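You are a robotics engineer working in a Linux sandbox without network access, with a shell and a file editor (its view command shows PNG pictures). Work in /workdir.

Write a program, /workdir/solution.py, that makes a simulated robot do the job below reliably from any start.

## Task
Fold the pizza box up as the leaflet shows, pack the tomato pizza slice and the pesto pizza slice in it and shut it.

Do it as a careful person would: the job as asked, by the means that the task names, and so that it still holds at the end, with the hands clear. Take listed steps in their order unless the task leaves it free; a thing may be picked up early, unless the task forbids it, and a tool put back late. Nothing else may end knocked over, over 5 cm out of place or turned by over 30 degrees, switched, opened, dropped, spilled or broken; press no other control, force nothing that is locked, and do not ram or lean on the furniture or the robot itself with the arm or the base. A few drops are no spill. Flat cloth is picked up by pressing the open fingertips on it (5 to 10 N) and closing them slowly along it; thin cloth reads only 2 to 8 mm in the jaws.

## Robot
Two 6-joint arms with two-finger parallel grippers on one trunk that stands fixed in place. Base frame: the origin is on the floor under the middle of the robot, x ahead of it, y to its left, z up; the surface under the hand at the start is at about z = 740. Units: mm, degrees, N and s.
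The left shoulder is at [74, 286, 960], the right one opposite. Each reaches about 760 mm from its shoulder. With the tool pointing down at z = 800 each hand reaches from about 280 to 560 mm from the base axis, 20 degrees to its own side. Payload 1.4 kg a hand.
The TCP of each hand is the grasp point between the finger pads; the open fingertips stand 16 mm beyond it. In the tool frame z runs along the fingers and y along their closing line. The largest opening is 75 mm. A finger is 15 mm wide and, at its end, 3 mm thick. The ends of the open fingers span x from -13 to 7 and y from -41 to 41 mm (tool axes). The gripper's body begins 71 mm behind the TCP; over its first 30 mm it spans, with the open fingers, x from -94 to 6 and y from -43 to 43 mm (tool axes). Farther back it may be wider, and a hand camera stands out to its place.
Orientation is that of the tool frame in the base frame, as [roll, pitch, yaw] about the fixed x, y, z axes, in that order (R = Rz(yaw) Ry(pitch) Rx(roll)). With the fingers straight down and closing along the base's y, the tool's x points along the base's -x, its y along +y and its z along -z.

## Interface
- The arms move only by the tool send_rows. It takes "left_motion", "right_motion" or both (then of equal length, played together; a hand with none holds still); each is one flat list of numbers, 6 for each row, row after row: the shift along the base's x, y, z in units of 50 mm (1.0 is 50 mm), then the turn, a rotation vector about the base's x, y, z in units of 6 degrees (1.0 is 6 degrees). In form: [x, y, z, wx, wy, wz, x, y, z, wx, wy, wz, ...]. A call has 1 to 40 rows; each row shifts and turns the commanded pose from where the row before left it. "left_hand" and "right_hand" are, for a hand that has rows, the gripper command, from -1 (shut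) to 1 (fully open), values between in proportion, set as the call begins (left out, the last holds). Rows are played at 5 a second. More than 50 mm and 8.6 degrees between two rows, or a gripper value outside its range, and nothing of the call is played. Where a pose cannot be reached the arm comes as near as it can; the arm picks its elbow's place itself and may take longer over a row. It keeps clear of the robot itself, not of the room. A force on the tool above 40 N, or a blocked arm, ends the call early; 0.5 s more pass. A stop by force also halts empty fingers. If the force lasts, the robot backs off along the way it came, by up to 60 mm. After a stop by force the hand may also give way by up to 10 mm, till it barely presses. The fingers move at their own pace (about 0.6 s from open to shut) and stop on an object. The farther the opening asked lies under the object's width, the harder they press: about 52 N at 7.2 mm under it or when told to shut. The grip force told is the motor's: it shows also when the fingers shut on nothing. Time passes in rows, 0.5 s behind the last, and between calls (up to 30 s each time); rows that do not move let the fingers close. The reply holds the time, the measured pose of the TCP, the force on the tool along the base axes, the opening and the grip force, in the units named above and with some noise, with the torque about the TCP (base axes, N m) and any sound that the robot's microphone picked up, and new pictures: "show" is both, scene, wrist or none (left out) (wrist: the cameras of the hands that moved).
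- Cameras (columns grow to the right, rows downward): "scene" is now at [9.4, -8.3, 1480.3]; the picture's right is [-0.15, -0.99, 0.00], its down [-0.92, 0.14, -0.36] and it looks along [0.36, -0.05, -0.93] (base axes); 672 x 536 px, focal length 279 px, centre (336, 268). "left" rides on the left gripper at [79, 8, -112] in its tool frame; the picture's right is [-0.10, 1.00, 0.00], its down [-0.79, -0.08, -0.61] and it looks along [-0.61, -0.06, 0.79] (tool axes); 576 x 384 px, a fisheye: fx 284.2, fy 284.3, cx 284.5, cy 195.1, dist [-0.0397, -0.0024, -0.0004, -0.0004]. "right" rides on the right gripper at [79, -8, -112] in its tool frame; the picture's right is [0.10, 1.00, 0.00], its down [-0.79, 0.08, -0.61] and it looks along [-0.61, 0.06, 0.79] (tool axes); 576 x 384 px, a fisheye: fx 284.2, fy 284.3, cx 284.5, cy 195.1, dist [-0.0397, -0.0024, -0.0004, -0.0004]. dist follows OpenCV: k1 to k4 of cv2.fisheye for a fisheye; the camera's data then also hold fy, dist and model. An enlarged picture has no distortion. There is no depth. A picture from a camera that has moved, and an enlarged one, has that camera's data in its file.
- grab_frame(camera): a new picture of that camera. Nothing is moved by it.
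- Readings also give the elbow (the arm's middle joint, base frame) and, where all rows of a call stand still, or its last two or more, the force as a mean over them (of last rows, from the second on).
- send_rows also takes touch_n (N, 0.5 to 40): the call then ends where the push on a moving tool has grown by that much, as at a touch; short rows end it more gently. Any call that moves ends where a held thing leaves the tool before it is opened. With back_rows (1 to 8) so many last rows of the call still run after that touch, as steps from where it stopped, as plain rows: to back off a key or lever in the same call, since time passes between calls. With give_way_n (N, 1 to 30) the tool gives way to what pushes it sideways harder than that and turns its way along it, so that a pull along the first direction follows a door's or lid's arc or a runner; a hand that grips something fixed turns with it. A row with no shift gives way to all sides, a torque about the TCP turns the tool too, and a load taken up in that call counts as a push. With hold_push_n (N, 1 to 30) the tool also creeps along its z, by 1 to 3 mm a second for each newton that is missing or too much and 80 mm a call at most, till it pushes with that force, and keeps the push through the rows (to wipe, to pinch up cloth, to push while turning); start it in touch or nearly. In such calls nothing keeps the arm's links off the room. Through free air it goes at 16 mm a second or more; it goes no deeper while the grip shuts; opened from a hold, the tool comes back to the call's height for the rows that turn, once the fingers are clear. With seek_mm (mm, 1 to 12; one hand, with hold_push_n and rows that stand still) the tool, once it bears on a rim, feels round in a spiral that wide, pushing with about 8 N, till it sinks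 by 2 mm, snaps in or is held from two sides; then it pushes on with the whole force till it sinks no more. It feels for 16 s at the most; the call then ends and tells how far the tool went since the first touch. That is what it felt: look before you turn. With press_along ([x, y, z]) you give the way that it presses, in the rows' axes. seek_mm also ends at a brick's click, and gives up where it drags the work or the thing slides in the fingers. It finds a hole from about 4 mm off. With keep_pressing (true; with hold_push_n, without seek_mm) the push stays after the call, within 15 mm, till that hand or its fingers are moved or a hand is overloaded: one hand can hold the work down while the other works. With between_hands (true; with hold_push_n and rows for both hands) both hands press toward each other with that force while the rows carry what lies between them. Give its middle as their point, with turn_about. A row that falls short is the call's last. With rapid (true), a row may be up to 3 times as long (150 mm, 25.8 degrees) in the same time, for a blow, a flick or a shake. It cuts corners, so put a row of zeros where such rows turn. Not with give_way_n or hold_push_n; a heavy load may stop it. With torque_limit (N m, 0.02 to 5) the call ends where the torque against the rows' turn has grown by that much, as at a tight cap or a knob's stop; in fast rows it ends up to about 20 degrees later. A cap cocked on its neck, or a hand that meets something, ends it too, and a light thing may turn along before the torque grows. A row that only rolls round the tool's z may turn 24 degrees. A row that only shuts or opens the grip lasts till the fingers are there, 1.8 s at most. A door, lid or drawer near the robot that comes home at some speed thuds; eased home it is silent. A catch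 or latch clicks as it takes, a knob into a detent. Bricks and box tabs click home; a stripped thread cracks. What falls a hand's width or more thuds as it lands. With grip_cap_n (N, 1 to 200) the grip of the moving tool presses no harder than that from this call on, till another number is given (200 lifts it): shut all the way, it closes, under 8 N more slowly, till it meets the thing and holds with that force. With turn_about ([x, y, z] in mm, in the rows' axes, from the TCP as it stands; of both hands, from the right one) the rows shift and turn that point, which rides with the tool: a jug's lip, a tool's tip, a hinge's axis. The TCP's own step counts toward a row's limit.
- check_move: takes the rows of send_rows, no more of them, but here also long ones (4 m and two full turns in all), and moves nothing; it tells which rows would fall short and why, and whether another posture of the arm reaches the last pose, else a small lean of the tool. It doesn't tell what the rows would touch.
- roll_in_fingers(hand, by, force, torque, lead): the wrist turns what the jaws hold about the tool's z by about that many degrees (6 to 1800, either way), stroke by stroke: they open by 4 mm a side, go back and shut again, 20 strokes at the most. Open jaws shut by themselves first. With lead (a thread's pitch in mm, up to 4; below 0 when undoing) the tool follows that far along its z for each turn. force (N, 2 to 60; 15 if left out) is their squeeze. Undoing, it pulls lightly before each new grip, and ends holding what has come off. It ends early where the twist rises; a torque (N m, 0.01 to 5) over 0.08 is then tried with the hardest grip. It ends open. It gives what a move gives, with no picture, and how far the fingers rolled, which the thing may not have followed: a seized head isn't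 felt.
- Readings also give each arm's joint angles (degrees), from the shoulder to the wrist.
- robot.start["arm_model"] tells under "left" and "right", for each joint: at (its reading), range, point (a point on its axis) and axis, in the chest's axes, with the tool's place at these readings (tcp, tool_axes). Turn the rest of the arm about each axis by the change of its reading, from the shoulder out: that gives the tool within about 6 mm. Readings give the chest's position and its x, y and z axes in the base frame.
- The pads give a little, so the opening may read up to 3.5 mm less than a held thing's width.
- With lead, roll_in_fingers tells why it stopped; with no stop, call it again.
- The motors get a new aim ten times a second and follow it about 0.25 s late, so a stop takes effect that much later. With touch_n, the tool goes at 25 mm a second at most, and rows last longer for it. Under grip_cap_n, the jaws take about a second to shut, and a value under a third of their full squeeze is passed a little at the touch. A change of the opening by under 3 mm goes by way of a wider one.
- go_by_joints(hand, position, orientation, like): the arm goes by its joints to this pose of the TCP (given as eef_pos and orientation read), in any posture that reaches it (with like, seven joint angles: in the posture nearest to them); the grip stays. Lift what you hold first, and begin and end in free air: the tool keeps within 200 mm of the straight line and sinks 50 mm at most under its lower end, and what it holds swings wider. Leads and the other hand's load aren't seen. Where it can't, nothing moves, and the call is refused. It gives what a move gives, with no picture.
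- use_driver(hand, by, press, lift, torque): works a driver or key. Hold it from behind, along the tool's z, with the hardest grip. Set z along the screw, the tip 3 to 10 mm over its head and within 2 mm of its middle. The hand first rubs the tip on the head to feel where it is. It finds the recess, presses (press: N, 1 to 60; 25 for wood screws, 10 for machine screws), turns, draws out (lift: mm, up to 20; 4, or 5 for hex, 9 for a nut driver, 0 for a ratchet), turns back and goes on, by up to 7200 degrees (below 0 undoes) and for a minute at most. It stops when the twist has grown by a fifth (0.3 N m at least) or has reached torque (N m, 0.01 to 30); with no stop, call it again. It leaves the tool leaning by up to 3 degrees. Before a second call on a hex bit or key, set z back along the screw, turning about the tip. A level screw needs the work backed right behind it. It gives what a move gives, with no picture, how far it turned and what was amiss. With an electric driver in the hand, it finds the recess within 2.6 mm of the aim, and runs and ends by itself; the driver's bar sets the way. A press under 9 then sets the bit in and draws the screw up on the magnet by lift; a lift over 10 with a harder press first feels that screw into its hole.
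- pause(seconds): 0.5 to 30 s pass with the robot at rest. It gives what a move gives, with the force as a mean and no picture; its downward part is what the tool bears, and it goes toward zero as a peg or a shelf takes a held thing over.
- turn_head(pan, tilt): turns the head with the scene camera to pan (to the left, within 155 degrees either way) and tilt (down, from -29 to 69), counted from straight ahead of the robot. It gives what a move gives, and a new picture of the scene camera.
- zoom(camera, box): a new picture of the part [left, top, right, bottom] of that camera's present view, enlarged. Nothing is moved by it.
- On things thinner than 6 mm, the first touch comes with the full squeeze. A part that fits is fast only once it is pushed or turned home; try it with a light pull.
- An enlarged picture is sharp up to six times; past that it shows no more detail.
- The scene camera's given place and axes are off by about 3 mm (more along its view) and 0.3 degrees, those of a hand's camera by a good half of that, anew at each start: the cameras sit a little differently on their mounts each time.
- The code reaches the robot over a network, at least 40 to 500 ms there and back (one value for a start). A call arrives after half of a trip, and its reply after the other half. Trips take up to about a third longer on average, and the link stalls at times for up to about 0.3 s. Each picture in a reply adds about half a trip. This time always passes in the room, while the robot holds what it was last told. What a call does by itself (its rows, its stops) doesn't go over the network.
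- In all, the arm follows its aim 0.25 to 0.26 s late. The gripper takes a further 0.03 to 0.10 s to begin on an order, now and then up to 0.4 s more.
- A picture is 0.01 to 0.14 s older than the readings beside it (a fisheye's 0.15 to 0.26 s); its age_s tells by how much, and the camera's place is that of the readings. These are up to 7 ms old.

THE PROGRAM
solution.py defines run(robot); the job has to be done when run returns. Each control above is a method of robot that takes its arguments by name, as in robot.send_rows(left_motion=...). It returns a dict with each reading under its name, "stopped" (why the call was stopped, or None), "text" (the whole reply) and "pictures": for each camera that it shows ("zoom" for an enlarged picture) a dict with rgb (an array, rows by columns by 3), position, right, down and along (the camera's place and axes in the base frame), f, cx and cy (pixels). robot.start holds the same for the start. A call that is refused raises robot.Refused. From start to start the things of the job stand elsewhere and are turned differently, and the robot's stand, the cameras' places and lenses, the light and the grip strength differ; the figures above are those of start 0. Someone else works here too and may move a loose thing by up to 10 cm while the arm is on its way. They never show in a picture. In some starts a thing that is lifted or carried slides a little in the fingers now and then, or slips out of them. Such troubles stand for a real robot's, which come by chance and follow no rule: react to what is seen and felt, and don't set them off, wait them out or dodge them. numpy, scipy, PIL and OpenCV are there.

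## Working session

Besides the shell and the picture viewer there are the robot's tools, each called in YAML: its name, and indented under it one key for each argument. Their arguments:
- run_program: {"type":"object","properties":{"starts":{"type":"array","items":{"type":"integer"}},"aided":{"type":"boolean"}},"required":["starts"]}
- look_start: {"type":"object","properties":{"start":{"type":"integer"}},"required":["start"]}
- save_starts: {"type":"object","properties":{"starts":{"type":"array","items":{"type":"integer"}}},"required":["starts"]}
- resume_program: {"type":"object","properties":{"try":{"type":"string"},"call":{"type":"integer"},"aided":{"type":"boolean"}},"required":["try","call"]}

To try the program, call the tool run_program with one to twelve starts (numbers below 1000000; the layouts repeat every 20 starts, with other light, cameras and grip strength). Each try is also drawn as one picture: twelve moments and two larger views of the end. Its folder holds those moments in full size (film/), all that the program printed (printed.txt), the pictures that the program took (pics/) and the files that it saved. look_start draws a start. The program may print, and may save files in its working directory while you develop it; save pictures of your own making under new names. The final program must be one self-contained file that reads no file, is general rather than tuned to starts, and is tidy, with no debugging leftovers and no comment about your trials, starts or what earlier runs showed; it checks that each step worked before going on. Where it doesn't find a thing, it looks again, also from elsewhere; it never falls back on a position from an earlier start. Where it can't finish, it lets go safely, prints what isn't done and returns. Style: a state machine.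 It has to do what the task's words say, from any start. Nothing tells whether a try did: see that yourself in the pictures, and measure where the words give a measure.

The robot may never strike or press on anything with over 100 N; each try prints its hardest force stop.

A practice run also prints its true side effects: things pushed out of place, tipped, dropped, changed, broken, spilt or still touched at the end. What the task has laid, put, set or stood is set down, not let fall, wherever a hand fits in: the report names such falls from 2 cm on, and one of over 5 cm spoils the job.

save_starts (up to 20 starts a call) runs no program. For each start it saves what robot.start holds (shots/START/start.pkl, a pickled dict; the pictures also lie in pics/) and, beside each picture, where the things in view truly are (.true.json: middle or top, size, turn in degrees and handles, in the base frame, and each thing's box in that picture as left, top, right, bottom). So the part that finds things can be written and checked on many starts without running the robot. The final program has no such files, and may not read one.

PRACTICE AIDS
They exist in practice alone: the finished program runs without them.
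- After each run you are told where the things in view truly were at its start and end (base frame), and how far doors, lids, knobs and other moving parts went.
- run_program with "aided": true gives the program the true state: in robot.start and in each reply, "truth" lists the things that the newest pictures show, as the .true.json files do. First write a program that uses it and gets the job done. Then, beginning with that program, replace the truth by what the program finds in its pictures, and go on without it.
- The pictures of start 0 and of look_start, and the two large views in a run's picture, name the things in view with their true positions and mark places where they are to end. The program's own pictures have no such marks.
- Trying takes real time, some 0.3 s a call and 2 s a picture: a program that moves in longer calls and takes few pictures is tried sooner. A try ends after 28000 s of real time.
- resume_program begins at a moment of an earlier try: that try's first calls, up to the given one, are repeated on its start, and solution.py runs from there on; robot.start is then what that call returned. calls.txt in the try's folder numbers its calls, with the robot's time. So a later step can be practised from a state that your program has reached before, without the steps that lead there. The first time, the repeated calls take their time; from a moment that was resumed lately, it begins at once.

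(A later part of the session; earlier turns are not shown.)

```bash
cd /workdir; cat src/f_motion.py src/g_places.py
```

```text
# --------------------------------------------------------------------------- moving

PARKED = {'left': Pose(down(35), vec(230, 500, 960)), 'right': Pose(down(-35), vec(230, -500, 960))}
HEAD_VIEWS = ((0, 62), (-25, 60), (20, 62))
TABLE_HALVES = {'right': vec(440, -130, 0), 'left': vec(440, 130, 0)}


class Body:
    """Moves the hands through poses and keeps the belief up to date."""

    def __init__(self, robot):
        self.robot = robot
        self.arms = {hand: Arm(hand, robot.start) for hand in HANDS}
        pictures = {name: Picture(data) for name, data in robot.start['pictures'].items()}
        self.belief = Belief(self.arms, pictures)
        self.heard, self.caution, self.held = '', 0, None
        for hand, arm in self.arms.items():
            arm.lens_shift = find_lens_shift(pictures[hand], arm.reading, arm.width)

    @property
    def room(self):
        return self.belief.room

    def take(self, reply):
        for hand, arm in self.arms.items():
            before = arm.q
            arm.read(reply)
            moved = np.abs(arm.q - before)
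            drift = min(0.07, 0.02 * moved.max()) + 0.003 * moved
            self.belief.loosen(OFFSETS[hand], np.r_[drift * vec(1, 1, 1, 2, 2, 2), 0, 0, 0])
        self.heard += ' '.join(re.findall(r'heard:.*', reply['text']))
        return reply

    def pause(self, seconds):
        if seconds:
            self.take(self.robot.pause(seconds=seconds))

    def rows(self, hand, commands, step, angle):
        rows, last = [], self.arms[hand].command
        for goal in commands:
            count = max(1, math.ceil(np.linalg.norm(goal(-TIP) - last(-TIP)) / step),
                        math.ceil(np.linalg.norm(turn_vector(goal.R @ last.R.T)) / angle))
            rows += [between(last, goal, (i + 1) / count) for i in range(count)]
            last = goal
        return rows or [last]

    def send(self, plans, count, options):
        for hand, plan in plans.items():
            arm, rows = self.arms[hand], []
            for i in range(count):
                goal = plan[min(i, len(plan) - 1)]
                rows += [*(goal(-TIP) - arm.command(-TIP)) / 50, *turn_vector(goal.R @ arm.command.R.T) / 6]
                arm.command = goal
                if i < len(plan) - 1:
                    arm.follow(arm.chain.inverse(goal)[0])
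            options[hand + '_motion'] = [float(v) for v in rows]
        return self.take(self.robot.send_rows(**options))

    def move(self, step=20, angle=6, still=0, widths=None, cap=None, show=None, **ways):
        """Plays each hand's list of poses in the base frame; widths are set as the move begins."""
        plans = {hand: [self.arms[hand].command_for(pose, self.belief.chain(hand)) for pose in poses]
                 for hand, poses in ways.items()}
        options = {hand + '_hand': max(-1.0, min(1.0, float(2 * width / OPEN - 1)))
                   for hand, width in (widths or {}).items()}
        if cap:
            options['grip_cap_n'] = cap
        for _ in range(20):
            plans = {hand: self.rows(hand, plan, step + 0.01, angle + 0.01) for hand, plan in plans.items()}
            count = max(map(len, plans.values())) + still
            played = min(count, 40)
            reply = self.send(plans, played, dict(options, show=show) if show and played == count else options)
            options = {}
            if reply['stopped']:
                for hand, arm in self.arms.items():
                    plans.setdefault(hand, [arm.command])
                    arm.command, arm.adrift = arm.reading, True
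                if 'left the tool' not in reply['stopped']:
                    raise Trouble('the arm stopped: %s' % reply['stopped'])
                played = int(re.search(r'\d+', reply['stopped']).group()) - 1
            elif 'out of reach' in reply['text']:
                for hand in plans:
                    self.arms[hand].command, self.arms[hand].adrift = self.arms[hand].reading, True
                self.caution += 6 * ("robot's body" in reply['text'])
                raise Trouble('the arm fell short of a pose')
            elif played == count:
                return reply
            plans = {hand: plan[played:] or plan[-1:] for hand, plan in plans.items()}
        raise Trouble('a move keeps being stopped')

    def do(self, hand, site, *poses, width=None, **options):
        """Moves one hand through poses given in a site's frame."""
        return self.move(widths=None if width is None else {hand: width},
                         **{hand: [placed(site, pose) for pose in poses]}, **options)

    def reach(self, site, tries=3, **ways):
        """Moves to poses, and then trims off what the joints' friction has left undone."""
        ways = {hand: [placed(site, pose._replace(push=0 * Z) if pose.push is None else pose) for pose in poses]
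                for hand, poses in ways.items()}
        for attempt in range(tries):
            self.move(step=6, angle=3, **ways)
            ways = {hand: poses[-1:] for hand, poses in ways.items()}
            misses = {hand: np.linalg.norm(pose.t - self.belief.tool(hand).t) for hand, (pose,) in ways.items()}
            if max(misses.values()) < 1.5 or attempt == tries - 1:
                return
            for hand, (pose,) in ways.items():
                arm = self.arms[hand]
                miss = self.belief.chain(hand).inverse(pose)[0] - arm.links()
                arm.trim = arm.trim + np.clip(miss, -2, 2) * (misses[hand] > 1)

    def here(self, hand, site=HOME):
        return Pose(*(site.inverse() * self.belief.tool(hand)))

    def press_down(self, hand, site, pose, force):
        """Sets the fingertips down gently at a pose and presses there."""
        self.do(hand, site, raised(pose, 9), step=12)
        self.do(hand, site, raised(pose, -2), pose._replace(push=-Z * force), step=5)

    def feasible(self, hand, pose):
        """The nearest pose within the joints' limits that keeps off the platform."""
        chain = self.belief.chain(hand)
        pose = chain.nearest(pose)
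        command = self.arms[hand].chain.forward(chain.inverse(pose)[0])[0]
        return chain.nearest(Pose(pose.R, pose.t + X * max(0, self.caution - off_platform(command))))

    def lift_off(self, hand, height=55, **options):
        self.arms[hand].trim, here = np.zeros(6), self.here(hand)
        heights = [z for z in (4, 14, 28) if z < height] + [height]
        return self.do(hand, HOME, *(self.feasible(hand, raised(here, z)) for z in heights), **options)

    def route(self, hand, goal, floor):
        """Poses from here to a goal, by the joints, over a floor and clear of tall things."""
        chain = self.belief.chain(hand)

        def cleared(pose):
            pose = chain.nearest(raised(pose, max(0, floor - pose.t[2])))
            while self.room and pose.t[0] > 280 and self.room.hits(Frame(pose.R, pose.t)(HAND)):
                pose = chain.nearest(Pose(pose.R, pose.t - 10 * X + 2 * Z))
            return self.feasible(hand, pose)

        ends = [cleared(self.belief.tool(hand)), cleared(goal)]
        first, last = (chain.inverse(p)[0] for p in ends)
        count = math.ceil(np.abs(last - first).max() / 8)
        way = [chain.forward(first + (last - first) * (i + 1) / count)[0] for i in range(count - 1)]
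        return [pose for pose in [ends[0], *map(cleared, way), ends[1]] if chain.inverse(pose)[1] > 0] + [goal]

    def floor(self):
        """A height for the fingertips that clears the box."""
        return self.belief.box.t[2] + max(60, self.belief.edges()[:, 2].max() + 30)

    def travel(self, hand, goal, floor=None, **options):
        """Takes a hand through free air to a pose; after a stop its command is first set anew."""
        arm = self.arms[hand]
        if arm.adrift:
            self.take(self.robot.go_by_joints(
                hand=hand, position=arm.command(-TIP).tolist(), like=np.insert(arm.q, 2, 0).tolist(),
                orientation=Rotation.from_matrix(arm.command.R).as_euler('xyz', degrees=True).tolist()))
            arm.adrift = False
        return self.do(hand, HOME, *self.route(hand, goal, floor or self.floor()), step=40, angle=8, **options)

    def park(self, *hands):
        for hand in hands:
            if np.linalg.norm(self.here(hand).t - PARKED[hand].t) > 60:
                self.travel(hand, PARKED[hand], max(860, self.floor()))

    def views(self, zoom=False):
        """Pictures of the table from the head and then from each hand, for as long as they are wanted."""
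        self.park(*HANDS)
        for pan, tilt in HEAD_VIEWS:
            picture = Picture(self.take(self.robot.turn_head(pan=pan, tilt=tilt))['pictures']['scene'])
            if zoom:
                box = np.r_[picture.centre - picture.size / 4, picture.centre + picture.size / 4]
                picture = Picture(self.robot.zoom(camera='scene', box=box.astype(int).tolist())['pictures']['zoom'])
            yield 'scene', picture
        for hand, middle in TABLE_HALVES.items():
            yield hand, self.overlook(hand, middle)
            self.park(hand)

    def overlook(self, hand, place):
        """A hand's picture of a place on the table, from high up."""
        shoulder = self.arms[hand].chain.points[0] * (1, 1, 0)
        way = place * (1, 1, 0) - shoulder
        tip = shoulder + unit(way) * np.clip(np.linalg.norm(way) - 70, 280, 440) + 930 * Z
        pose = self.feasible(hand, Pose(down(bearing(*way[:2])), tip))
        return Picture(self.travel(hand, pose, max(900, self.floor()), still=2, show='wrist')['pictures'][hand])

    def look(self, hand, reply):
        """Takes in a hand's picture of the box; where that is unclear, an empty hand looks again from higher up."""
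        start = self.here(hand)
        for attempt, share in enumerate([0.6] if self.held else [0.8, 0.72, 0.62]):
            reply = self.rise(hand) if attempt else reply
            if self.belief.update(hand, Picture(reply['pictures'][hand]), share):
                return self.do(hand, HOME, self.feasible(hand, start)) if attempt else None
        raise Trouble('the %s camera does not show the box as expected' % hand)

    def rise(self, hand, **options):
        """Lifts a hand to where its camera sees most of the box, and takes a picture."""
        height = max(50, self.belief.box.t[2] + 105 - self.here(hand).t[2])
        return self.lift_off(hand, height, still=2, show='wrist', **options)

    def approach(self, hand, pose, width, floor=None):
        """Brings a hand to a pose in the box frame and looks whether the box is still there."""
        box = self.belief.box
        self.look(hand, self.travel(hand, placed(box, pose), floor, width=width, cap=200, still=2, show='wrist'))
        if apart(box, self.belief.box) > 45:
            raise Trouble('the box has been moved')

# --------------------------------------------------------------------------- placing the box for a step

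HANDY = (345, 100, 0)
SPOTS = sorted((flat(HANDY[0] + x, HANDY[1] + y, HANDY[2] + yaw) for x in range(-75, 121, 15)
                for y in range(-100, 201, 20) for yaw in range(-40, 41, 10)), key=lambda f: apart(f, flat(*HANDY)))
GOOD, FAIR = 7, 3


class Planner(Body):
    """Picks the hand and its posture for a step, and moves the box to where the step is easy.

    A role maps each option, a tuple that begins with a hand, to its poses in the box frame.
    Options are listed from the most to the least liked.
    """

    def ease(self, hand, pose, parts=slice(None)):
        """Room to spare at a pose, in degrees of joint travel or the like of it."""
        chain = self.belief.chain(hand)
        q, ease = chain.inverse(pose)
        if ease < 0:
            return ease
        if self.room.hits(Frame(pose.R, pose.t)(HAND[parts])):
            return -5
        if pose.push is not None:
            angles, distance = chain.give(q, pose)
            q = q + angles
            ease = min(ease, chain.margin(q), (MOST_GIVE + 25 - distance) / 5)
        return min(ease, (off_platform(self.arms[hand].chain.forward(q)[0]) - self.caution) / 2)

    def choose(self, box, role, least=-99):
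        """The most liked option that is easy with the box at a place, or else the easiest."""
        best = least, None
        for option, poses in role.items():
            ease = GOOD
            for pose in poses:
                ease = min(ease, self.ease(option[0], placed(box, pose)))
                if ease <= best[0]:
                    break
            else:
                best = ease, option
            if best[0] >= GOOD:
                break
        return best

    def best_spot(self, roles):
        """The place for the box that best serves some roles, and their ease there."""
        box, edges = self.belief.box, self.belief.edges()[::4]
        touching, best, worth = self.room.hits(box(edges)), (-3, box), -5
        for spot in SPOTS:
            bar = worth + apart(spot, flat(*HANDY)) / 60
            if bar >= GOOD:
                break
            spot = Frame(spot.R, spot.t + Z * box.t[2])
            ease = min(GOOD, (self.room.margin(spot) - 80) / 6)
            if ease <= bar or self.room.hits(spot(edges)):
                continue
            for role in roles:
                if ease > bar:
                    ease = min(ease, self.choose(spot, role, bar)[0])
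            if ease > bar and all(self.room.hits(between(box, spot, share)(edges)) <= touching
                                  for share in (0.2, 0.4, 0.6, 0.8)):
                best, worth = (ease, spot), worth + ease - bar
        return best

    def walls(self):
        return [sign for sign, name in ((-1, 'side-'), (1, 'side+')) if self.belief.angle(name) > 70]

    def empty(self):
        return True

    def arrange(self, *roles, leeway=50):
        """Moves the box if need be, parks the idle hand and returns an option for each role."""
        for attempt in range(5):
            box = self.belief.box
            eases, options = zip(*(self.choose(box, role) for role in roles))
            content = min(eases) >= FAIR and (not self.walls() or apart(box, flat(*HANDY)) < leeway)
            ease, spot = (FAIR, box) if content else self.best_spot(roles)
            if min(eases) >= max(0, min(FAIR, ease - 1) - attempt) and (apart(box, spot) < leeway or attempt > 1):
                self.park(*set(HANDS) - {option[0] for option in options})
                return options if len(roles) > 1 else options[0]
            if ease < 0:
                break
            self.shift_box(spot)
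        raise Trouble('no place is found for the box where the hands reach')

    def shift_box(self, goal):
        """Slides the box, held by a side wall or, while it is empty, by pressing on its floor."""
        box = self.belief.box
        grips = {(hand, x, yaw, lean): Pose(down(yaw, lean), vec(81.5 * x, -25, 25))
                 for lean in (0, 15, -15) for hand in HANDS for x in self.walls() for yaw in (90, -90)}
        if self.empty():
            grips.update({(hand, 0, yaw, lean): Pose(down(yaw, lean), vec(0, 20, 3 + 6 * abs(sin(lean))))
                          for lean in (0, 15, -15) for hand in HANDS for yaw in (90, -90)})
            grips.update({(hand, 0, yaw, 0): Pose(down(yaw), vec(0, 20, 3)) for hand in HANDS for yaw in (0, 180)})
        for share in (1, 0.6, 0.3):
            end = between(box, goal, share)
            ease, option = self.choose(box, {option: [raised(pose, 50), pose, placed(box.inverse() * end, pose)]
                                             for option, pose in grips.items()})
            if ease >= FAIR:
                break
        if ease < 0:
            raise Trouble('the box is out of reach')
        (hand, wall, *_), pose = option, grips[option]
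        self.park(*set(HANDS) - {hand})
        self.approach(hand, raised(pose, 50), 36 if wall else OPEN)
        (self.carry if wall else self.drag)(hand, pose, self.belief.box, end)
        self.belief.x[:3] = *end.t[:2], self.belief.x[2] + bearing(*(self.belief.box.R.T @ end.R)[:2, 0])
        self.belief.loosen(PLACE, [12, 12, 4, 0])
        self.look(hand, self.rise(hand))

    def carry(self, hand, pose, box, end):
        self.do(hand, box, raised(pose, 25), pose, step=12)
        self.do(hand, box, pose, width=0, still=2)
        self.do(hand, HOME, *(placed(between(box, end, share), pose) for share in (0.25, 0.5, 0.75, 1)),
                step=10, angle=3)
        self.do(hand, end, pose, width=26, still=1)

    def drag(self, hand, pose, box, end, press=16):
        self.press_down(hand, box, pose, press)
        goal = placed(end, pose)
        push = unit(goal.t - box(pose.t)) * press * 0.45 - Z * press
        self.do(hand, HOME, *(placed(between(box, end, share), pose)._replace(push=push)
                              for share in (0.2, 0.4, 0.6, 0.8, 1)), step=8, angle=2)
        aim = goal.t
        for _ in range(3):
            miss = (goal.t - self.here(hand).t) * (1, 1, 0)
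            if np.linalg.norm(miss) < 5:
                break
            aim = aim + miss
            self.do(hand, HOME, Pose(goal.R, aim, push), step=8)
        self.do(hand, HOME, self.here(hand)._replace(push=-Z * press), step=8)
```

```bash
cd /workdir; cat src/h_folds.py src/i_lid.py
```

```text
# --------------------------------------------------------------------------- folding

LENGTH = {'side': 36.5, 'wing': 29.0, 'flap': 28.6, 'top': 40.3}
STROKE_PRESS, STROKE_PULL, STROKE_ROLL = 22, 3.5, 24
SPARE = 5
ROLL_IN = [(70, 1, -35, 0), (64, 14, -35, 0), (56, 30, -35, 0), (44, 44, -35, 0), (28, 54, -35, 36),
           (12, 59, -35, 36), (-3, 60, -35, 36), (-14, 57, -30, 36), (-22, 51, -20, 36),
           (-26, 44, -10, 36), (-27, 35, 0, 36), (-26, 26, 0, 36), (-24, 18, 0, 36)]
CATCH = [(-21, 45, -35, 75), (-30, 54, -35, 75), (-39, 64, -35, 75), (-49, 71, -35, 75), (-58, 72, -35, 75),
         (-47, 65, -35, 62), (-37, 57, -35, 49), (-26, 50, -35, 36), (-26, 48, -22, 36)] + ROLL_IN[-4:]
FRONT_GUESSES = [dict(front=front, top=top, inner=inner) for front, top, inner in (
    (90, 78, 100), (53, 43, 16), (52, 55, 64), (34, 80, 98), (25, 15, 5))]


class Grasp(namedtuple('Grasp', 'hand flip pitch')):
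    """Hand poses with the jaws across a crease.

    In a crease's frame the origin is on the hinge, +x points to the panel that is folded and
    +z up. A positive roll leans the hand the way the panel folds.
    """

    def axes(self, roll):
        return turn(-Y, roll) @ turn(X, self.pitch) @ down(-90 * self.flip)

    def at(self, x, z, roll, width, push=None):
        """The inner fingertip at a point."""
        heel = 6 * abs(sin(self.pitch))
        return Pose(self.axes(roll), vec(x + width / 2 * cos(roll), 0, z + heel + width / 2 * sin(roll)), push)

    def astride(self, x, width, roll, height=0.0, push=None, share=1.0):
        """The inner fingertip over the card, or pushing on it with a share of the push."""
        pose = self.at(x, HALF + height + 3 * sin(max(roll, 0)), roll, width, push)
        return pose._replace(at=-self.flip * Y * width / 2 * share)


def grasps(hands, *pitches):
    return [Grasp(hand, flip, pitch) for pitch in (0, *pitches) for hand in hands for flip in (1, -1)]


def outer_face(radius, angle):
    """A point on the underside of a folded panel, from the top of the card at its hinge."""
    return vec(radius * cos(angle) + HALF * sin(angle), radius * sin(angle) - HALF * cos(angle) - HALF)


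def stance(length, angle):
    """The inner fingertip's place and the roll at which open jaws just span a panel's edge."""
    edge = outer_face(length, angle)
    depth = min(20, edge[1] + 3)
    inner = max(-50, edge[0] - math.sqrt(70 ** 2 + depth ** 2 - edge[1] ** 2))
    way = edge - (inner, 0)
    roll = bearing(*way) - math.degrees(math.asin(depth / np.linalg.norm(way)))
    return inner, roll - 0.5 if angle < 15 else max(roll, 0)


def over_front(yaw, lean, z, press=None):
    return Pose(down(yaw, lean), vec(0, -81, z), None if press is None else -Z * press)


def pressing_role(hands, leans):
    return {(hand, yaw, lean): [over_front(yaw, lean, 40, 18), over_front(yaw, lean, 65)]
            for lean in leans for hand in hands for yaw in (90, -90)}


class Folder(Planner):
    """Makes the folds."""

    def crease(self, name, along=0):
        """A crease's frame in the box frame."""
        panel = PANELS[name]
        axes = np.array([np.cross(Z, panel.axis), -panel.axis, Z]).T
        return self.belief.panel(panel.parent) * Frame(axes, panel.hinge - panel.axis * along)

    def tilt(self, name):
        """How far a panel's free edge has come up."""
        return self.belief.angle(name) + (name == 'top') * 0.83 * self.belief.angle('inner')

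    def fold(self, name, wanted, least, goal=None, hold=0):
        """Strokes a panel until it stays up; card springs back, so it is bent on to a goal."""
        for count in range(16):
            angle = self.tilt(name)
            if name in self.belief.finished or angle >= least - (count > 8) * 4:
                return self.belief.finish(name) if goal else None
            bent = self.stroke(name, goal, hold, (0, 12, -12)[count % 3] * (angle < 10))
            if bent and angle > wanted - 25:
                goal = min(170, goal + min(12, (wanted - self.tilt(name)) / 0.6))
        raise Trouble('the %s does not stay up' % name)

    def stance(self, name):
        return stance(LENGTH[name.strip('+-')], self.tilt(name))

    def stroke_role(self, name, along=0):
        inner, roll = self.stance(name)
        push, crease = vec(-STROKE_PULL, 0, -STROKE_PRESS), self.crease(name, along)
        return {g: [placed(crease, pose) for pose in (
            g.astride(inner, 40, STROKE_ROLL, 0, push, 1.4), g.astride(inner, OPEN, roll, 0, push),
            g.astride(inner + SPARE, OPEN, roll, 8), g.astride(inner + SPARE, OPEN, roll, 45))]
            for g in grasps(HANDS, -10, 10)}

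    def stroke(self, name, goal, hold, along):
        """One finger holds the card down inside the crease, the other draws the panel's edge up."""
        def hover(height):
            inner, roll = self.stance(name)
            return placed(self.crease(name, along), grasp.astride(inner + SPARE, OPEN, roll, height))

        grasp = self.arrange(self.stroke_role(name, along))
        hand = grasp.hand
        self.approach(hand, hover(45), OPEN)
        self.look(hand, self.do(hand, self.belief.box, hover(8), step=12, still=2, show='wrist'))
        angle, arm = self.tilt(name), self.arms[hand]
        try:
            bent = self.draw_up(name, grasp, self.belief.box * self.crease(name, along), goal, hold)
            over = bent
        except Trouble:
            bent, over = False, goal and angle > 20 and arm.width < 42
            self.do(hand, HOME, self.feasible(hand, self.here(hand)), width=arm.width + 15, cap=200)
        self.lift_off(hand, 14)
        self.belief.loosen(PLACE, [14, 14, 3, 0])
        children = [child for child in CREASES if PANELS[child].parent == name]
        self.belief.unsettle(children, 16 if over and goal > 140 else 8)
        if name == 'top':
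            self.belief.unsettle([name], 5)
        else:
            self.belief.expect(name, max(angle, 0.6 * (goal - 15)) if over else angle + 12, 19)
        self.look(hand, self.rise(hand, width=OPEN))
        return bent

    def draw_up(self, name, grasp, site, goal, hold):
        """The stroke itself. Returns whether it has bent the panel on to the goal."""
        hand, arm = grasp.hand, self.arms[grasp.hand]
        length, angle, (inner, roll) = LENGTH[name.strip('+-')], self.tilt(name), self.stance(name)
        low, first, trim = angle < 15, angle < 10 or not goal, np.zeros(3)

        def pressing(width, press, share, pull=STROKE_PULL):
            push = vec(-pull, 0, -STROKE_PRESS * press) + trim * press
            return grasp.astride(inner, width, roll, 0, push, share)

        way_down = [grasp.astride(inner + SPARE, OPEN, roll, 4)]
        inner += SPARE * (angle < 10 and name != 'top')
        way_down += [grasp.astride(inner, OPEN, roll, height) for height in (3, -1)]
        self.do(hand, site, *way_down, pressing(OPEN, 0.7, 0.6 if low else 1, 0), step=5)
        self.do(hand, site, pressing(71, 0.85, 0.7 if low else 1, STROKE_PULL / 2), width=58, cap=5, still=2, step=5)
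        if angle < 4:
            inner = max(inner, (site.inverse() * self.belief.tool(hand))(-grasp.flip * Y * arm.width / 2)[0])
        pose = pressing(arm.width, 0.9, 0.85 if low else 1)
        self.do(hand, site, pose, step=6)
        trim = np.clip((pose.push - site.R.T @ arm.pushing()) * (1, 0, 1), -4, 4)
        end = outer_face(0.78 * length, goal or 0) - (inner, 0)
        self.do(hand, site, pressing(arm.width, 1, 0.9 if low else 1), still=2, step=5,
                width=length + 4 if first else np.linalg.norm(end), cap=15 if angle < 10 else 13.5)
        for roll, cap in zip((9, 19) if first else (14, STROKE_ROLL), (15, 15) if angle < 10 else (11, 8.5)):
            self.do(hand, site, pressing(arm.width - 1, 1, 1.4), cap=cap, angle=3, step=8)
            if first and arm.squeeze < 3:
                break
        closed = max(np.linalg.norm(end), -inner) + 4
        if not first and closed <= arm.width < closed + 12:
            self.do(hand, site, pressing(arm.width - 6, 1, 1.4), cap=12, angle=3, step=8, still=1)
        bent = not first and angle > 16 and arm.width < closed
        if bent:
            self.do(hand, site, pressing(arm.width - 2, 1, 1.2), cap=22, angle=3, step=4, still=2)
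            roll = min(STROKE_ROLL, bearing(*end))
            self.do(hand, site, pressing(np.linalg.norm(end), 0.8, 0.7, STROKE_PULL / 2), angle=3, step=4, still=1)
            self.pause(hold)
        width = min(OPEN, arm.width + 25)
        self.do(hand, site, pressing(width, 0.4, 1, 0), pressing(width, 0.2, 1, 0), width=width, cap=200, step=8)
        return bent

    def fold_ear(self, name):
        """Pinches an ear from above and turns it well past square about its upright crease."""
        side, end = (1 if name[-1] == '+' else -1), (1 if name.startswith('back') else -1)
        corner, goal = flat(81.5 * side, 83.2 * end, 90 * end), 150

        def at(yaw, angle, z=24, out=0, push=None):
            return placed(corner * flat(0, 0, angle * side * end), Pose(down(yaw), vec(31, -out * side * end, z), push))

        angle = self.belief.angle(name)
        hand, yaw = self.arrange({(hand, yaw): [at(yaw, a) for a in np.linspace(goal, angle, 6)] + [at(yaw, angle, 60)]
                                  for hand in HANDS for yaw in (0, 180)})
        self.belief.unsettle([name], 16)
        self.approach(hand, at(yaw, angle, 58), 48)
        box, angle, out = self.belief.box, self.belief.angle(name), 26 * cos(self.belief.angle('side' + name[-1]))
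        self.do(hand, box, at(yaw, angle, 48, out), at(yaw, angle, 24, out), step=12)
        self.do(hand, box, at(yaw, angle), width=0, still=3)
        if self.arms[hand].width < 0.8:
            raise Trouble('the %s is not in the fingers' % name)
        self.do(hand, box, *(at(yaw, a, push=-Z * 5) for a in np.linspace(angle, goal, 20)[1:]), angle=8.5)
        self.pause(15)
        self.do(hand, box, *(at(yaw, a, push=-Z * 2) for a in np.linspace(goal, 100, 7)[1:]), angle=8.5)
        self.do(hand, HOME, self.here(hand), width=24)
        self.belief.loosen(PLACE, [10, 10, 3, 0])
        self.belief.expect(name, 87, 16)
        self.look(hand, self.rise(hand))
        if self.belief.angle(name) < 60:
            raise Trouble('the %s does not stay in' % name)
        self.belief.finish(name, 87)

    def roll_front(self):
        """Sweeps the front wall up, rolls its top over the ears and squeezes the inner wall in."""
        middle, crease, arm = flat(0, 35, -90, HALF), self.crease('front'), self.arms['right']
        curled = self.belief.angle('top') + self.belief.angle('inner') > 85
        way = CATCH if curled else [(95, 2, -35, 0), (72, 1, -35, 0)] + ROLL_IN
        holder, grasp, presser = self.arrange(
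            {g: [placed(middle, g.astride(0, 0, 20, 0, -Z * 20)), placed(middle, g.astride(0, 0, 20, 70))]
             for g in grasps(['left'], -10, 10)},
            {g: [placed(crease, g.at(*point)) for point in [(-26, 1, 0, 28)] + way[::2]]
             for g in grasps(['right'], -10, 10, -20, 20)},
            pressing_role(['right'], (-10, -20)), leeway=30)
        self.park('right')
        self.approach('left', placed(middle, holder.astride(0, 0, 20, 70)), 0)
        self.press_down('left', self.belief.box * middle, holder.astride(0, 0, 20), 20)
        self.approach('right', placed(crease, raised(grasp.at(*way[0]), 43)), way[0][3])
        site = self.belief.box * crease
        self.do('right', site, grasp.at(*way[0]), grasp.at(*way[1]), step=8)
        for point in way[2:]:
            push = site.R.T @ arm.pushing() * (1, 0, 1)
            push *= min(1, 14 / np.linalg.norm(push))
            self.do('right', site, grasp.at(*point, push), width=point[3], step=6, angle=4)
        self.do('right', site, grasp.at(-26, 15, 0, 28, -Z * 5), width=28, still=1, step=4)
        self.do('right', site, grasp.at(-26, 1.5, 0, 28, -Z * 8), step=3)
        self.do('right', site, grasp.at(-26, 5, 0, 28, 0 * Z), step=3)
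        self.do('right', site, grasp.at(-8, 6, 0, 10, 0 * Z), width=0, still=4, step=3)
        self.do('right', site, grasp.at(-8, 6, 0, 10, -Z), cap=7, still=3)
        self.do('right', site, grasp.at(-8, 1.5, 0, 10, -Z * 18), step=2, still=1)
        self.do('right', site, grasp.at(-10, 4, 0, 16, -Z), width=18, cap=200, still=1)
        self.do('right', HOME, self.here('right'), width=66, still=2)
        self.belief.loosen(PLACE, [4, 4, 1, 0])
        self.check_front('right')
        self.press_front(*presser)
        self.lift_off('left', 70)

    def check_front(self, hand):
        reply = self.rise(hand)
        self.belief.decide(hand, Picture(reply['pictures'][hand]), FRONT_GUESSES)
        self.look(hand, reply)
        if not self.front_in():
            raise Trouble('the front wall has not stayed rolled in')

    def front_in(self):
        return self.belief.angle('front') > 75 and self.belief.angle('top') + self.belief.angle('inner') > 150

    def press_front(self, hand, *way):
        """Presses on the front wall's top until its tabs click into the slots."""
        self.approach(hand, over_front(*way, 65), 66)
        box = self.belief.box
        self.do(hand, box, over_front(*way, 52), step=8)
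        self.reach(box, tries=2, **{hand: [over_front(*way, 44)]})
        for press in (10, 18, 24):
            self.do(hand, box, over_front(*way, 40, press), step=3)
            if press > 10 and self.heard.count('click') > 1:
                break
        self.do(hand, box, over_front(*way, 41, 0), step=6)
        if self.heard.count('click') < 2:
            self.check_front(hand)
            raise Trouble('the tabs have not clicked home')
        self.lift_off(hand, 30)
        for name in ('front', 'top', 'inner', 'side-', 'side+'):
            self.belief.finish(name, 89)
# --------------------------------------------------------------------------- the lid

LID = 163.2
LID_GUESSES = [dict(back=back, lid=lid, flap=flap) for back, lid, flap in ((88, 91, 88), (78, 85, 60), (53, 54, 48))]


def on_lid(back, lid, along, depth):
    """A point along the lid from its crease, and some depth toward its inside."""
    return vec(0, 86.6 + 37.1 * cos(back) + along * cos(back + lid) - depth * sin(back + lid),
               HALF + 37.1 * sin(back) + along * sin(back + lid) + depth * cos(back + lid))


def behind_edge(back, gap=0):
    """Open jaws with the front finger behind the far edge of the lid, still flat with the back wall."""
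    axes, forward = down(0, 12), vec(0, -cos(12), sin(12))
    return Pose(axes, on_lid(back, 0, LID, -HALF) + axes @ Z * 25 - forward * (7 + gap + OPEN / 2))


def on_top(back, lid, along, press=2):
    """Open jaws with the front fingertip on the outside of the lid."""
    slope, axes, forward = 180 - back - lid, down(0, 22), vec(0, -cos(22), sin(22))
    tip = on_lid(back, lid, along, -HALF - 3 * max(0, sin(slope - 22)))
    return Pose(axes, tip - forward * OPEN / 2, vec(0, -sin(slope), -cos(slope)) * press, axes.T @ forward * OPEN / 2)


def over_back(y, z, lean, press=None):
    """Open jaws with the rear fingertip behind the back wall and the front one on the lid."""
    axes, forward = down(0, lean), vec(0, -cos(lean), sin(lean))
    return Pose(axes, vec(0, y, z) + forward * OPEN / 2, None if press is None else -Z * press,
                axes.T @ forward * OPEN / 2)


def before_front(y, z, press=None):
    return Pose(down(0, -30), vec(0, y, z), None if press is None else -Z * press)


class Closer(Folder):
    """Raises the back wall and shuts the lid."""

    def raise_back(self):
        """One hand holds the floor down; the other swings the lid up by its wing."""
        def holding(yaw, z, press=None):
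            return Pose(down(yaw, -30), vec(25, 4, 3 + z), None if press is None else -Z * press)

        def pinching(back, depth=14):
            lid = min(5, 0.6 * back) if back > 45 else 0.1 * back
            return Pose(down(-90, 20 - 0.24 * (back + lid)), on_lid(back, lid, 122, depth) - 75.5 * X)

        start = max(0, self.belief.angle('back'))
        (_, yaw), _ = self.arrange({('right', yaw): [holding(yaw, 0, 17), holding(yaw, 55)] for yaw in (0, 180)},
                                   {('left',): [pinching(back) for back in (0, 45, 88)]}, leeway=25)
        self.park('left')
        self.approach('right', holding(yaw, 55), 0)
        self.press_down('right', self.belief.box, holding(yaw, 0), 17)
        self.approach('left', pinching(start, 55), 30)
        box, start = self.belief.box, max(0, self.belief.angle('back'))
        self.do('left', box, pinching(start, 40), pinching(start), step=10)
        self.do('left', box, pinching(start), width=0, still=2)
        self.do('left', box, *map(pinching, np.linspace(start, 88, 17)), cap=12, step=12, angle=4)
        self.pause(15)
        self.do('left', box, *map(pinching, (80, 70, 60, 53)), step=12, angle=4)
        here = self.here('left')
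        self.do('left', HOME, here, width=30, cap=200)
        self.do('left', HOME, drawn_back(here, 70))
        self.belief.expect('back', 37, 16)
        self.belief.unsettle(['lid', 'wing-'], 5)
        self.belief.loosen(PLACE, [5, 5, 2, 0])
        self.lift_off('right', 70)
        self.look('left', self.move(show='wrist', left=[]))
        if self.belief.angle('back') < 25:
            raise Trouble('the back wall does not stay up')

    def lower_lid(self):
        """The left hand swings the lid down against the right one, which stands before the box."""
        back, lid = self.belief.angle('back'), self.belief.angle('lid')
        fresh = lid < 25
        start = behind_edge(back, 22) if fresh else placed(flat(0, 30, 0), on_top(back, lid, 80))._replace(push=None)
        self.arrange({('right',): [before_front(-91, HALF, 12), before_front(-112, 52), before_front(-64, 44)]},
                     {('left',): [over_back(88, 22, 20, 18), over_back(97, 21, 28), on_top(90, 2, 130),
                                  raised(start, 75), start]}, leeway=25)
        self.park('left')
        self.approach('right', before_front(-112, 55), 0, self.belief.box.t[2] + 70)
        self.do('right', self.belief.box, before_front(-102, 7), before_front(-91, 0.5), step=10)
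        self.do('right', self.belief.box, before_front(-91, HALF, 12), step=6)
        self.approach('left', raised(start, 75), OPEN, self.floor() + 20)
        box = self.belief.box
        self.do('left', box, start, step=15)
        if fresh:
            self.do('left', box, *map(behind_edge, np.linspace(back, 75, 5)), step=12, angle=3)
            way = [(90, 2, 130), (90, 10, 90)] + [(90, angle, 64) for angle in (20, 30, 40, 50, 60, 70, 76)]
        else:
            way = np.linspace((back, lid, 80), (90, 76, 64), 7)
        self.do('left', box, *(on_top(*point) for point in way), step=10, angle=3)

    def tuck_flap(self):
        """The right hand pushes the flap in behind the front wall as the left presses the lid home."""
        box = self.belief.box
        self.reach(box, left=[over_back(97, 21, 28)])
        self.reach(box, left=[over_back(89, 21, 28)])
        self.do('right', box, before_front(-100, 6), before_front(-112, 30), before_front(-112, 51), step=8)
        self.reach(box, right=[before_front(-104, 51)])
        self.reach(box, left=[over_back(88, 21, 28)], right=[before_front(-85, 49), before_front(-64, 45)])
        for lean, press in ((23, 6), (20, 12), (20, 18)):
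            self.reach(box, 1, left=[over_back(88, 22, lean, press)], right=[before_front(-64, 44)])
        self.do('right', box, *(before_front(y, z, 0) for y, z in ((-75, 45), (-88, 48), (-100, 56))), step=1.5)
        self.reach(box, 1, left=[over_back(88, 22, 18, 10)], right=[before_front(-112, 70)])
        self.reach(box, 1, left=[over_back(88, 22, 13, 8)])
        self.pause(20)
        self.lift_off('right', 40)
        self.arms['left'].trim = np.zeros(6)
        clear = placed(flat(0, 8, 0, 4), self.here('left', box))
        self.do('left', box, clear, step=3)
        self.do('left', box, raised(clear, 20), step=5)
        self.do('left', box, placed(flat(0, 40, 0, 50), clear), placed(flat(0, 100, 0, 110), clear))
        self.belief.loosen(PLACE, [8, 8, 2, 0])

    def check_lid(self):
        """Looks whether the lid stays down with its front edge at the front wall."""
        reply = self.move(still=15, show='wrist', left=[])
        self.belief.finished.discard('flap')
        self.belief.decide('left', Picture(reply['pictures']['left']), LID_GUESSES)
        self.look('left', reply)
        _, y, z = on_lid(self.belief.angle('back'), self.belief.angle('lid'), LID, 0)
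        if y > -62 or z > 56:
            raise Trouble('the lid has not stayed shut')
```

```bash
cd /workdir; cat src/j_pack.py src/k_job.py src/e_slices.py; cat L V
```

```text
# --------------------------------------------------------------------------- packing

SLICE_CORNERS = np.array([(x, y, 0) for x in (-62.5, 62.5) for y in (-26, 26)])
BOARD_HEIGHT, CARRY_HEIGHT, SLICE_GRIP = 12, 50, 12


class Hold(namedtuple('Hold', 'hand flip pitch heading')):
    """Jaws across the middle of a slice, and the way the slice is to lie in the box."""

    def at(self, height):
        """The hand's pose in the slice's frame."""
        return Pose(turn(Y, self.pitch) @ down(self.flip), vec(-3, 0, height + 6 * abs(sin(self.pitch))))


HOLDS = [Hold(hand, flip, pitch, heading) for pitch in (0, -12, 12, -24, 24, -36, 36) for hand in HANDS[::-1]
         for flip in (0, 180) for heading in (-90, 90) if pitch * heading < 1500]


class Packer(Closer):
    """Finds the slices and lays them side by side in the box."""

    def __init__(self, robot):
        super().__init__(robot)
        self.slices = {}

    def sight(self, kind, name, picture, guess, radius, **options):
        return find_slice(kind, picture, self.belief.camera(name, picture, self.belief.x)[0], guess, radius, **options)

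    def find_slices(self):
        self.slices = {}
        middle = flat(430, -50, 0, self.belief.box.t[2] + BOARD_HEIGHT)
        for name, picture in self.views(zoom=True):
            for kind in SLICES:
                self.slices[kind] = self.slices.get(kind) or self.sight(kind, name, picture, middle, 420)
            if all(self.slices.values()):
                return
        raise Trouble('a slice is not found')

    def in_box(self, kind):
        return np.abs(self.belief.box.inverse()(self.slices[kind].t)[:2]).max() < 70

    def empty(self):
        return not any(self.in_box(kind) for kind, place in self.slices.items() if place)

    def packed(self, kind):
        """Whether a slice lies in its own half of the box, clear of the lid's wings and flap."""
        x, y, _ = (self.belief.box.inverse() * self.slices[kind])(SLICE_CORNERS).T
        x = x * np.sign(x.mean())
        return x.min() > 2 and x.max() < 72 and y.min() > -70 and y.max() < 77

    def follow_slice(self, kind, hand, reply, radius):
        """Takes a slice's place from a hand's picture. Returns how far off it was expected."""
        guess = self.slices[kind]
        level = self.belief.box.t[2] + (2 * HALF if self.in_box(kind) else BOARD_HEIGHT)
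        guess = Frame(guess.R, vec(*guess.t[:2], level))
        found = self.sight(kind, hand, Picture(reply['pictures'][hand]), guess, radius)
        if found is None:
            raise Trouble('the %s slice is not where it was' % kind)
        self.slices[kind] = found
        return apart(guess, found)

    def slot(self, kind, hold):
        """A slice's place in the box frame: the half that the other slice leaves free."""
        other, = set(SLICES) - {kind}
        side = -np.sign(self.belief.box.inverse()(self.slices[other].t)[0]) if self.in_box(other) else 1
        return flat(36 * side, 2, hold.heading, 2 * HALF)

    def carry_way(self, start, end):
        """Poses of a hand on a low way from over one place to over another."""
        height = self.belief.box.t[2] + CARRY_HEIGHT
        return [Pose(R, vec(*t[:2], max(height, t[2]))) for R, t in (between(start, end, i / 4) for i in range(5))]

    def choose_hold(self, kind):
        """The hand and posture that reach both the slice and its slot."""
        def picking(hold):
            box = self.belief.box
            poses = [placed(self.slices[kind], hold.at(height)) for height in (2, 70)]
            way = self.carry_way(poses[0], placed(box * self.slot(kind, hold), hold.at(2)))
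            rolls = [self.arms[hold.hand].chain.inverse(pose)[0][5] for pose in way]
            ease = min(self.ease(hold.hand, pose, ~FINGERS) for pose in poses + way[1:3])
            return min(ease, GOOD) if np.abs(np.diff(rolls)).max() < 90 else -99

        eases = {hold: picking(hold) for hold in HOLDS}
        bar = max(0, max(eases.values()) - 2)
        role = {hold: [placed(self.slot(kind, hold), hold.at(height)) for height in (2, 70)]
                for hold in HOLDS if eases[hold] >= bar}
        if not role:
            raise Trouble('the %s slice is out of reach' % kind)
        box, inside = self.belief.box, [name for name in SLICES if self.in_box(name)]
        hold = self.arrange(role, leeway=math.inf)
        for name in inside:
            self.slices[name] = self.belief.box * box.inverse() * self.slices[name]
        return hold

    def hover_over(self, kind):
        """Brings a hand over a slice, following it if it has been moved."""
        for _ in range(4):
            hold = self.choose_hold(kind)
            reply = self.travel(hold.hand, placed(self.slices[kind], hold.at(70)), self.floor(),
                                width=66 if self.in_box(kind) else OPEN, cap=200, still=2, show='wrist')
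            if self.in_box(kind):
                self.look(hold.hand, reply)
            if self.follow_slice(kind, hold.hand, reply, 130) < 45:
                return hold
        raise Trouble('the %s slice keeps moving' % kind)

    def check_grip(self, kind, hand):
        if not 42 < self.arms[hand].width < 60:
            self.held = None
            raise Trouble('the %s slice is not in the fingers' % kind)

    def pick(self, kind, hold):
        hand, level = hold.hand, self.belief.box.t[2]
        self.follow_slice(kind, hand, self.do(hand, self.slices[kind], hold.at(30), step=12, still=2, show='wrist'), 25)
        site = self.slices[kind]
        self.reach(site, 2, **{hand: [hold.at(24)]})
        self.do(hand, site, hold.at(level - site.t[2]), step=4)
        site = Frame(site.R, site.t + Z * np.clip(self.here(hand, site).t[2] - hold.at(0).t[2], -BOARD_HEIGHT, 25))
        self.arms[hand].trim = np.zeros(6)
        self.do(hand, site, hold.at(2.5), step=6)
        self.do(hand, site, hold.at(2.5), width=0, cap=SLICE_GRIP, still=7)
        self.held = hand, self.here(hand)
        self.check_grip(kind, hand)
        self.slices[kind] = site

    def lay_in(self, kind, hold):
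        hand, grip = hold.hand, Frame(*hold.at(2)[:2])

        def over_slot(height):
            return raised(placed(self.belief.box * self.slot(kind, hold), Pose(*grip)), height)

        way = self.carry_way(self.here(hand), over_slot(0))
        self.do(hand, HOME, way[0], step=8)
        self.check_grip(kind, hand)
        for _ in range(3):
            reply = self.do(hand, HOME, *way[1:], step=16, angle=5, still=2, show='wrist')
            self.check_grip(kind, hand)
            box, tool = self.belief.box, self.belief.tool(hand)
            found = self.sight(kind, hand, Picture(reply['pictures'][hand]), tool * grip.inverse(), 30, yaws=[0])
            if found:
                grip = Frame(grip.R, vec(found.inverse()(tool.t)[0], *grip.t[1:]))
            self.look(hand, reply)
            if apart(box, self.belief.box) < 20:
                break
            way = self.carry_way(self.here(hand), over_slot(0))
        self.reach(HOME, 2, **{hand: [over_slot(CARRY_HEIGHT - 5)]})
        self.check_grip(kind, hand)
        self.do(hand, HOME, over_slot(12), step=8)
        self.held = hand, over_slot(0)
        self.slices[kind] = self.belief.box * self.slot(kind, hold)
        self.set_down()

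    def set_down(self):
        """Lowers the slice in the fingers to where it was last meant to lie, and lets go."""
        (hand, pose), self.held = self.held, None
        if np.linalg.norm((self.here(hand).t - pose.t)[:2]) > 15:
            self.do(hand, HOME, *self.carry_way(self.here(hand), pose), step=16, angle=5)
        self.do(hand, HOME, raised(pose, -6), step=4)
        self.do(hand, HOME, self.here(hand), width=62, cap=200, still=2)
        self.lift_off(hand, 70)

    def pack(self, kind):
        """Looks at a slice and packs it, until it is seen to lie packed."""
        for _ in range(4):
            hold = self.hover_over(kind)
            if self.packed(kind):
                return
            self.pick(kind, hold)
            self.lay_in(kind, hold)
        raise Trouble('the %s slice does not lie well in the box' % kind)
# --------------------------------------------------------------------------- the job

SIDES = ('side-', 'side+')
EARS = ('back ear-', 'back ear+', 'front ear-', 'front ear+')
State = namedtuple('State', 'words creases')
STATES = {
    'side_walls': State('the side walls are not up', SIDES),
    'ears': State('the ears are not folded in', EARS),
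    'front_wall': State('the front wall is not rolled in with its tabs home', ('front', 'top', 'inner')),
    'lid_edges': State('the wings and the flap of the lid are not folded', ('wing-', 'wing+', 'flap')),
    'back_wall': State('the back wall is not up', ('back', 'lid')),
    'packing': State('the slices are not both packed', ()),
    'shut': State('the lid is not shut', ('back', 'lid')),
}


class Job(Packer):
    """The state machine. Each state does one step, checks it and returns the next state."""

    def run(self):
        self.pending, state, setbacks = 'side_walls', 'survey', Counter()
        while state != 'done':
            self.pending = state if state in STATES else self.pending
            try:
                state = getattr(self, state)()
            except (Trouble, self.robot.Refused) as trouble:
                print('%s: %s' % (state, trouble))
                setbacks[self.pending] += 1
                if state == 'give_up':
                    break
                state = 'recover' if setbacks[self.pending] <= 6 else 'give_up'

    def let_go(self):
        if self.held:
            self.set_down()
        for hand, arm in self.arms.items():
            if self.here(hand).t[2] < self.floor() + 15:
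                arm.trim = np.zeros(6)
                self.do(hand, HOME, self.feasible(hand, self.here(hand)), step=6)
                self.do(hand, HOME, width=arm.width + 14, cap=200, still=2)
                self.lift_off(hand, 60)

    def recover(self):
        self.let_go()
        self.belief.unsettle(STATES[self.pending].creases, 20)
        self.belief.loosen(PLACE, [15, 15, 5, 0])
        return 'survey'

    def give_up(self):
        names = list(STATES)
        print('Not done: %s.' % '; '.join(STATES[name].words for name in names[names.index(self.pending):]))
        self.let_go()
        return 'done'

    def survey(self):
        scene = None
        for name, picture in self.views():
            scene = picture if name == 'scene' else scene
            if self.room and self.belief.update(name, picture) or self.belief.find(name, picture, HANDY):
                self.belief.room = Room(self.belief, scene)
                return 'calibrate'
        raise Trouble('the box is not found')

    def calibrate(self):
        for hand in HANDS[::-1]:
            self.park(*set(HANDS) - {hand})
            self.belief.update(hand, self.overlook(hand, self.belief.box(50 * Y)))
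        return self.pending

    def side_walls(self):
        for name in sorted(SIDES, key=lambda side: -self.choose(self.belief.box, self.stroke_role(side))[0]):
            self.fold(name, wanted=94, least=88, goal=160, hold=20)
        return 'ears'

    def ears(self):
        for name in EARS:
            if name not in self.belief.finished:
                self.fold_ear(name)
        return 'front_wall'

    def front_wall(self):
        if self.belief.angle('front') < 10:
            self.fold('top', wanted=20, least=14)
        if self.front_in():
            self.press_front(*self.arrange(pressing_role(HANDS[::-1], (0, -10, 10))))
        else:
            self.roll_front()
        return 'lid_edges'

    def lid_edges(self):
        for name in ('wing-', 'wing+'):
            self.fold(name, wanted=96, least=89, goal=162, hold=8)
        self.fold('flap', wanted=57, least=49, goal=105)
        return 'back_wall'

    def back_wall(self):
        self.raise_back()
        return 'packing'

    def packing(self):
        self.find_slices()
        first, second = sorted(SLICES, key=self.in_box, reverse=True)
        for kind in (first, second, first):
            self.pack(kind)
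        return 'shut'

    def shut(self):
        self.lower_lid()
        self.tuck_flap()
        self.check_lid()
        self.park(*HANDS)
        return 'done'


def run(robot):
    Job(robot).run()
# --------------------------------------------------------------------------- finding the slices

SLICES = ('tomato', 'pesto')
TOPPING_HEIGHT = 14
LEAST_SCORE = {'tomato': 0.15, 'pesto': 0.25}


def topping_maps(colours, table):
    """How much each colour looks like tomato sauce, like greens and like crust."""
    red, green = np.moveaxis(chroma(colours) - table, -1, 0)
    lit = colours.max(-1) > 40
    sauce = np.minimum(red - green - 0.28, red - 0.47) / 0.12
    greens = np.minimum(green - red - 0.03, green - 0.15) / 0.1
    crust = np.minimum(red - 0.35, green - 0.28) / 0.06
    return [(np.clip(layer, 0, 1) * lit).astype(np.float32) for layer in (sauce, greens, crust)]


def slice_templates(cell, yaw):
    """The topping with a bare band round it, and the crust roll at the -x end."""
    steps = np.arange(-round(80 / cell), round(80 / cell) + 1) * cell
    x, y = np.moveaxis(np.stack(np.meshgrid(steps, steps), -1) @ turn(Z, yaw)[:2, :2], -1, 0)

    def patch(first, last, half):
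        return np.clip(np.minimum(np.minimum(x - first, last - x), half - np.abs(y)) / cell + 0.5, 0, 1)

    templates = 2 * patch(-40, 59, 22.5) - patch(-48, 67, 31), patch(-61, -43, 24)
    return [(template * cell ** 2 / 4500).astype(np.float32) for template in templates]


def find_slice(kind, picture, camera, guess, radius, yaws=range(0, 360, 6)):
    """The frame of a slice whose underside lies in the plane of a guessed frame, or None."""
    table = table_chroma(picture)

    def best_match(frame, radius, cell, yaws):
        steps = np.arange(-round((80 + radius) / cell), round((80 + radius) / cell) + 1) * cell
        points = np.stack([*np.meshgrid(steps, steps), np.full((len(steps),) * 2, TOPPING_HEIGHT)], -1)
        seen = camera.inverse()(frame(points))
        sauce, greens, crust = topping_maps(picture.sample(picture.project(seen)) * (seen[..., 2:] > 20), table)
        near_sauce = cv2.dilate(cv2.blur(sauce, (3, 3)), square(round(20 / cell)))
        topping = sauce + greens * near_sauce if kind == 'tomato' else greens * (1 - near_sauce)
        best = (-np.inf,)
        for yaw in yaws:
            inside, roll = slice_templates(cell, yaw)
            score = cv2.matchTemplate(topping, inside, cv2.TM_CCORR)
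            _, peak, _, where = cv2.minMaxLoc(score * (1 + cv2.matchTemplate(crust, roll, cv2.TM_CCORR)))
            best = max(best, (peak, yaw, where))
        return frame * flat(*(np.array(best[2]) - (len(score) - 1) / 2) * cell, best[1]), best[0]

    found, score = best_match(best_match(guess, radius, 3, yaws)[0], 6, 1, range(-5, 6))
    return found if score > LEAST_SCORE[kind] else None
# L run [from] [to]
awk -v a=${2:-0} -v b=${3:-9999} '{n=($1=="NOTE")?$2:$1} n+0>=a&&n+0<=b' runs/$1/log.txt | grep -v "heard: a.*click" | sed "s/(the readings are.*//; s/; the commanded.*//; s/'//g; s/  */ /g; s/ stroke//" | cut -c1-${W:-150}
# V run from to [names to keep]
awk -v a=$2 -v b=$3 '/^[0-9]/{n=$1} n>=a&&n<=b' runs/$1/verb.txt | python3 -c "
import sys,re
keep='${4:-side}'.split(',')
for l in sys.stdin:
    l=re.sub(r'([a-z]+[+-]?)=(-?\d+) ?',lambda m:m[0] if any(m[1].startswith(k) for k in keep) else '',l.replace('Grasp(hand=','').replace('flip=','').replace('pitch=',''))
    print(re.sub(r' +',' ',re.sub(r':\d+ ',' ',l)).replace('[ ','[').rstrip()[:170])"
```

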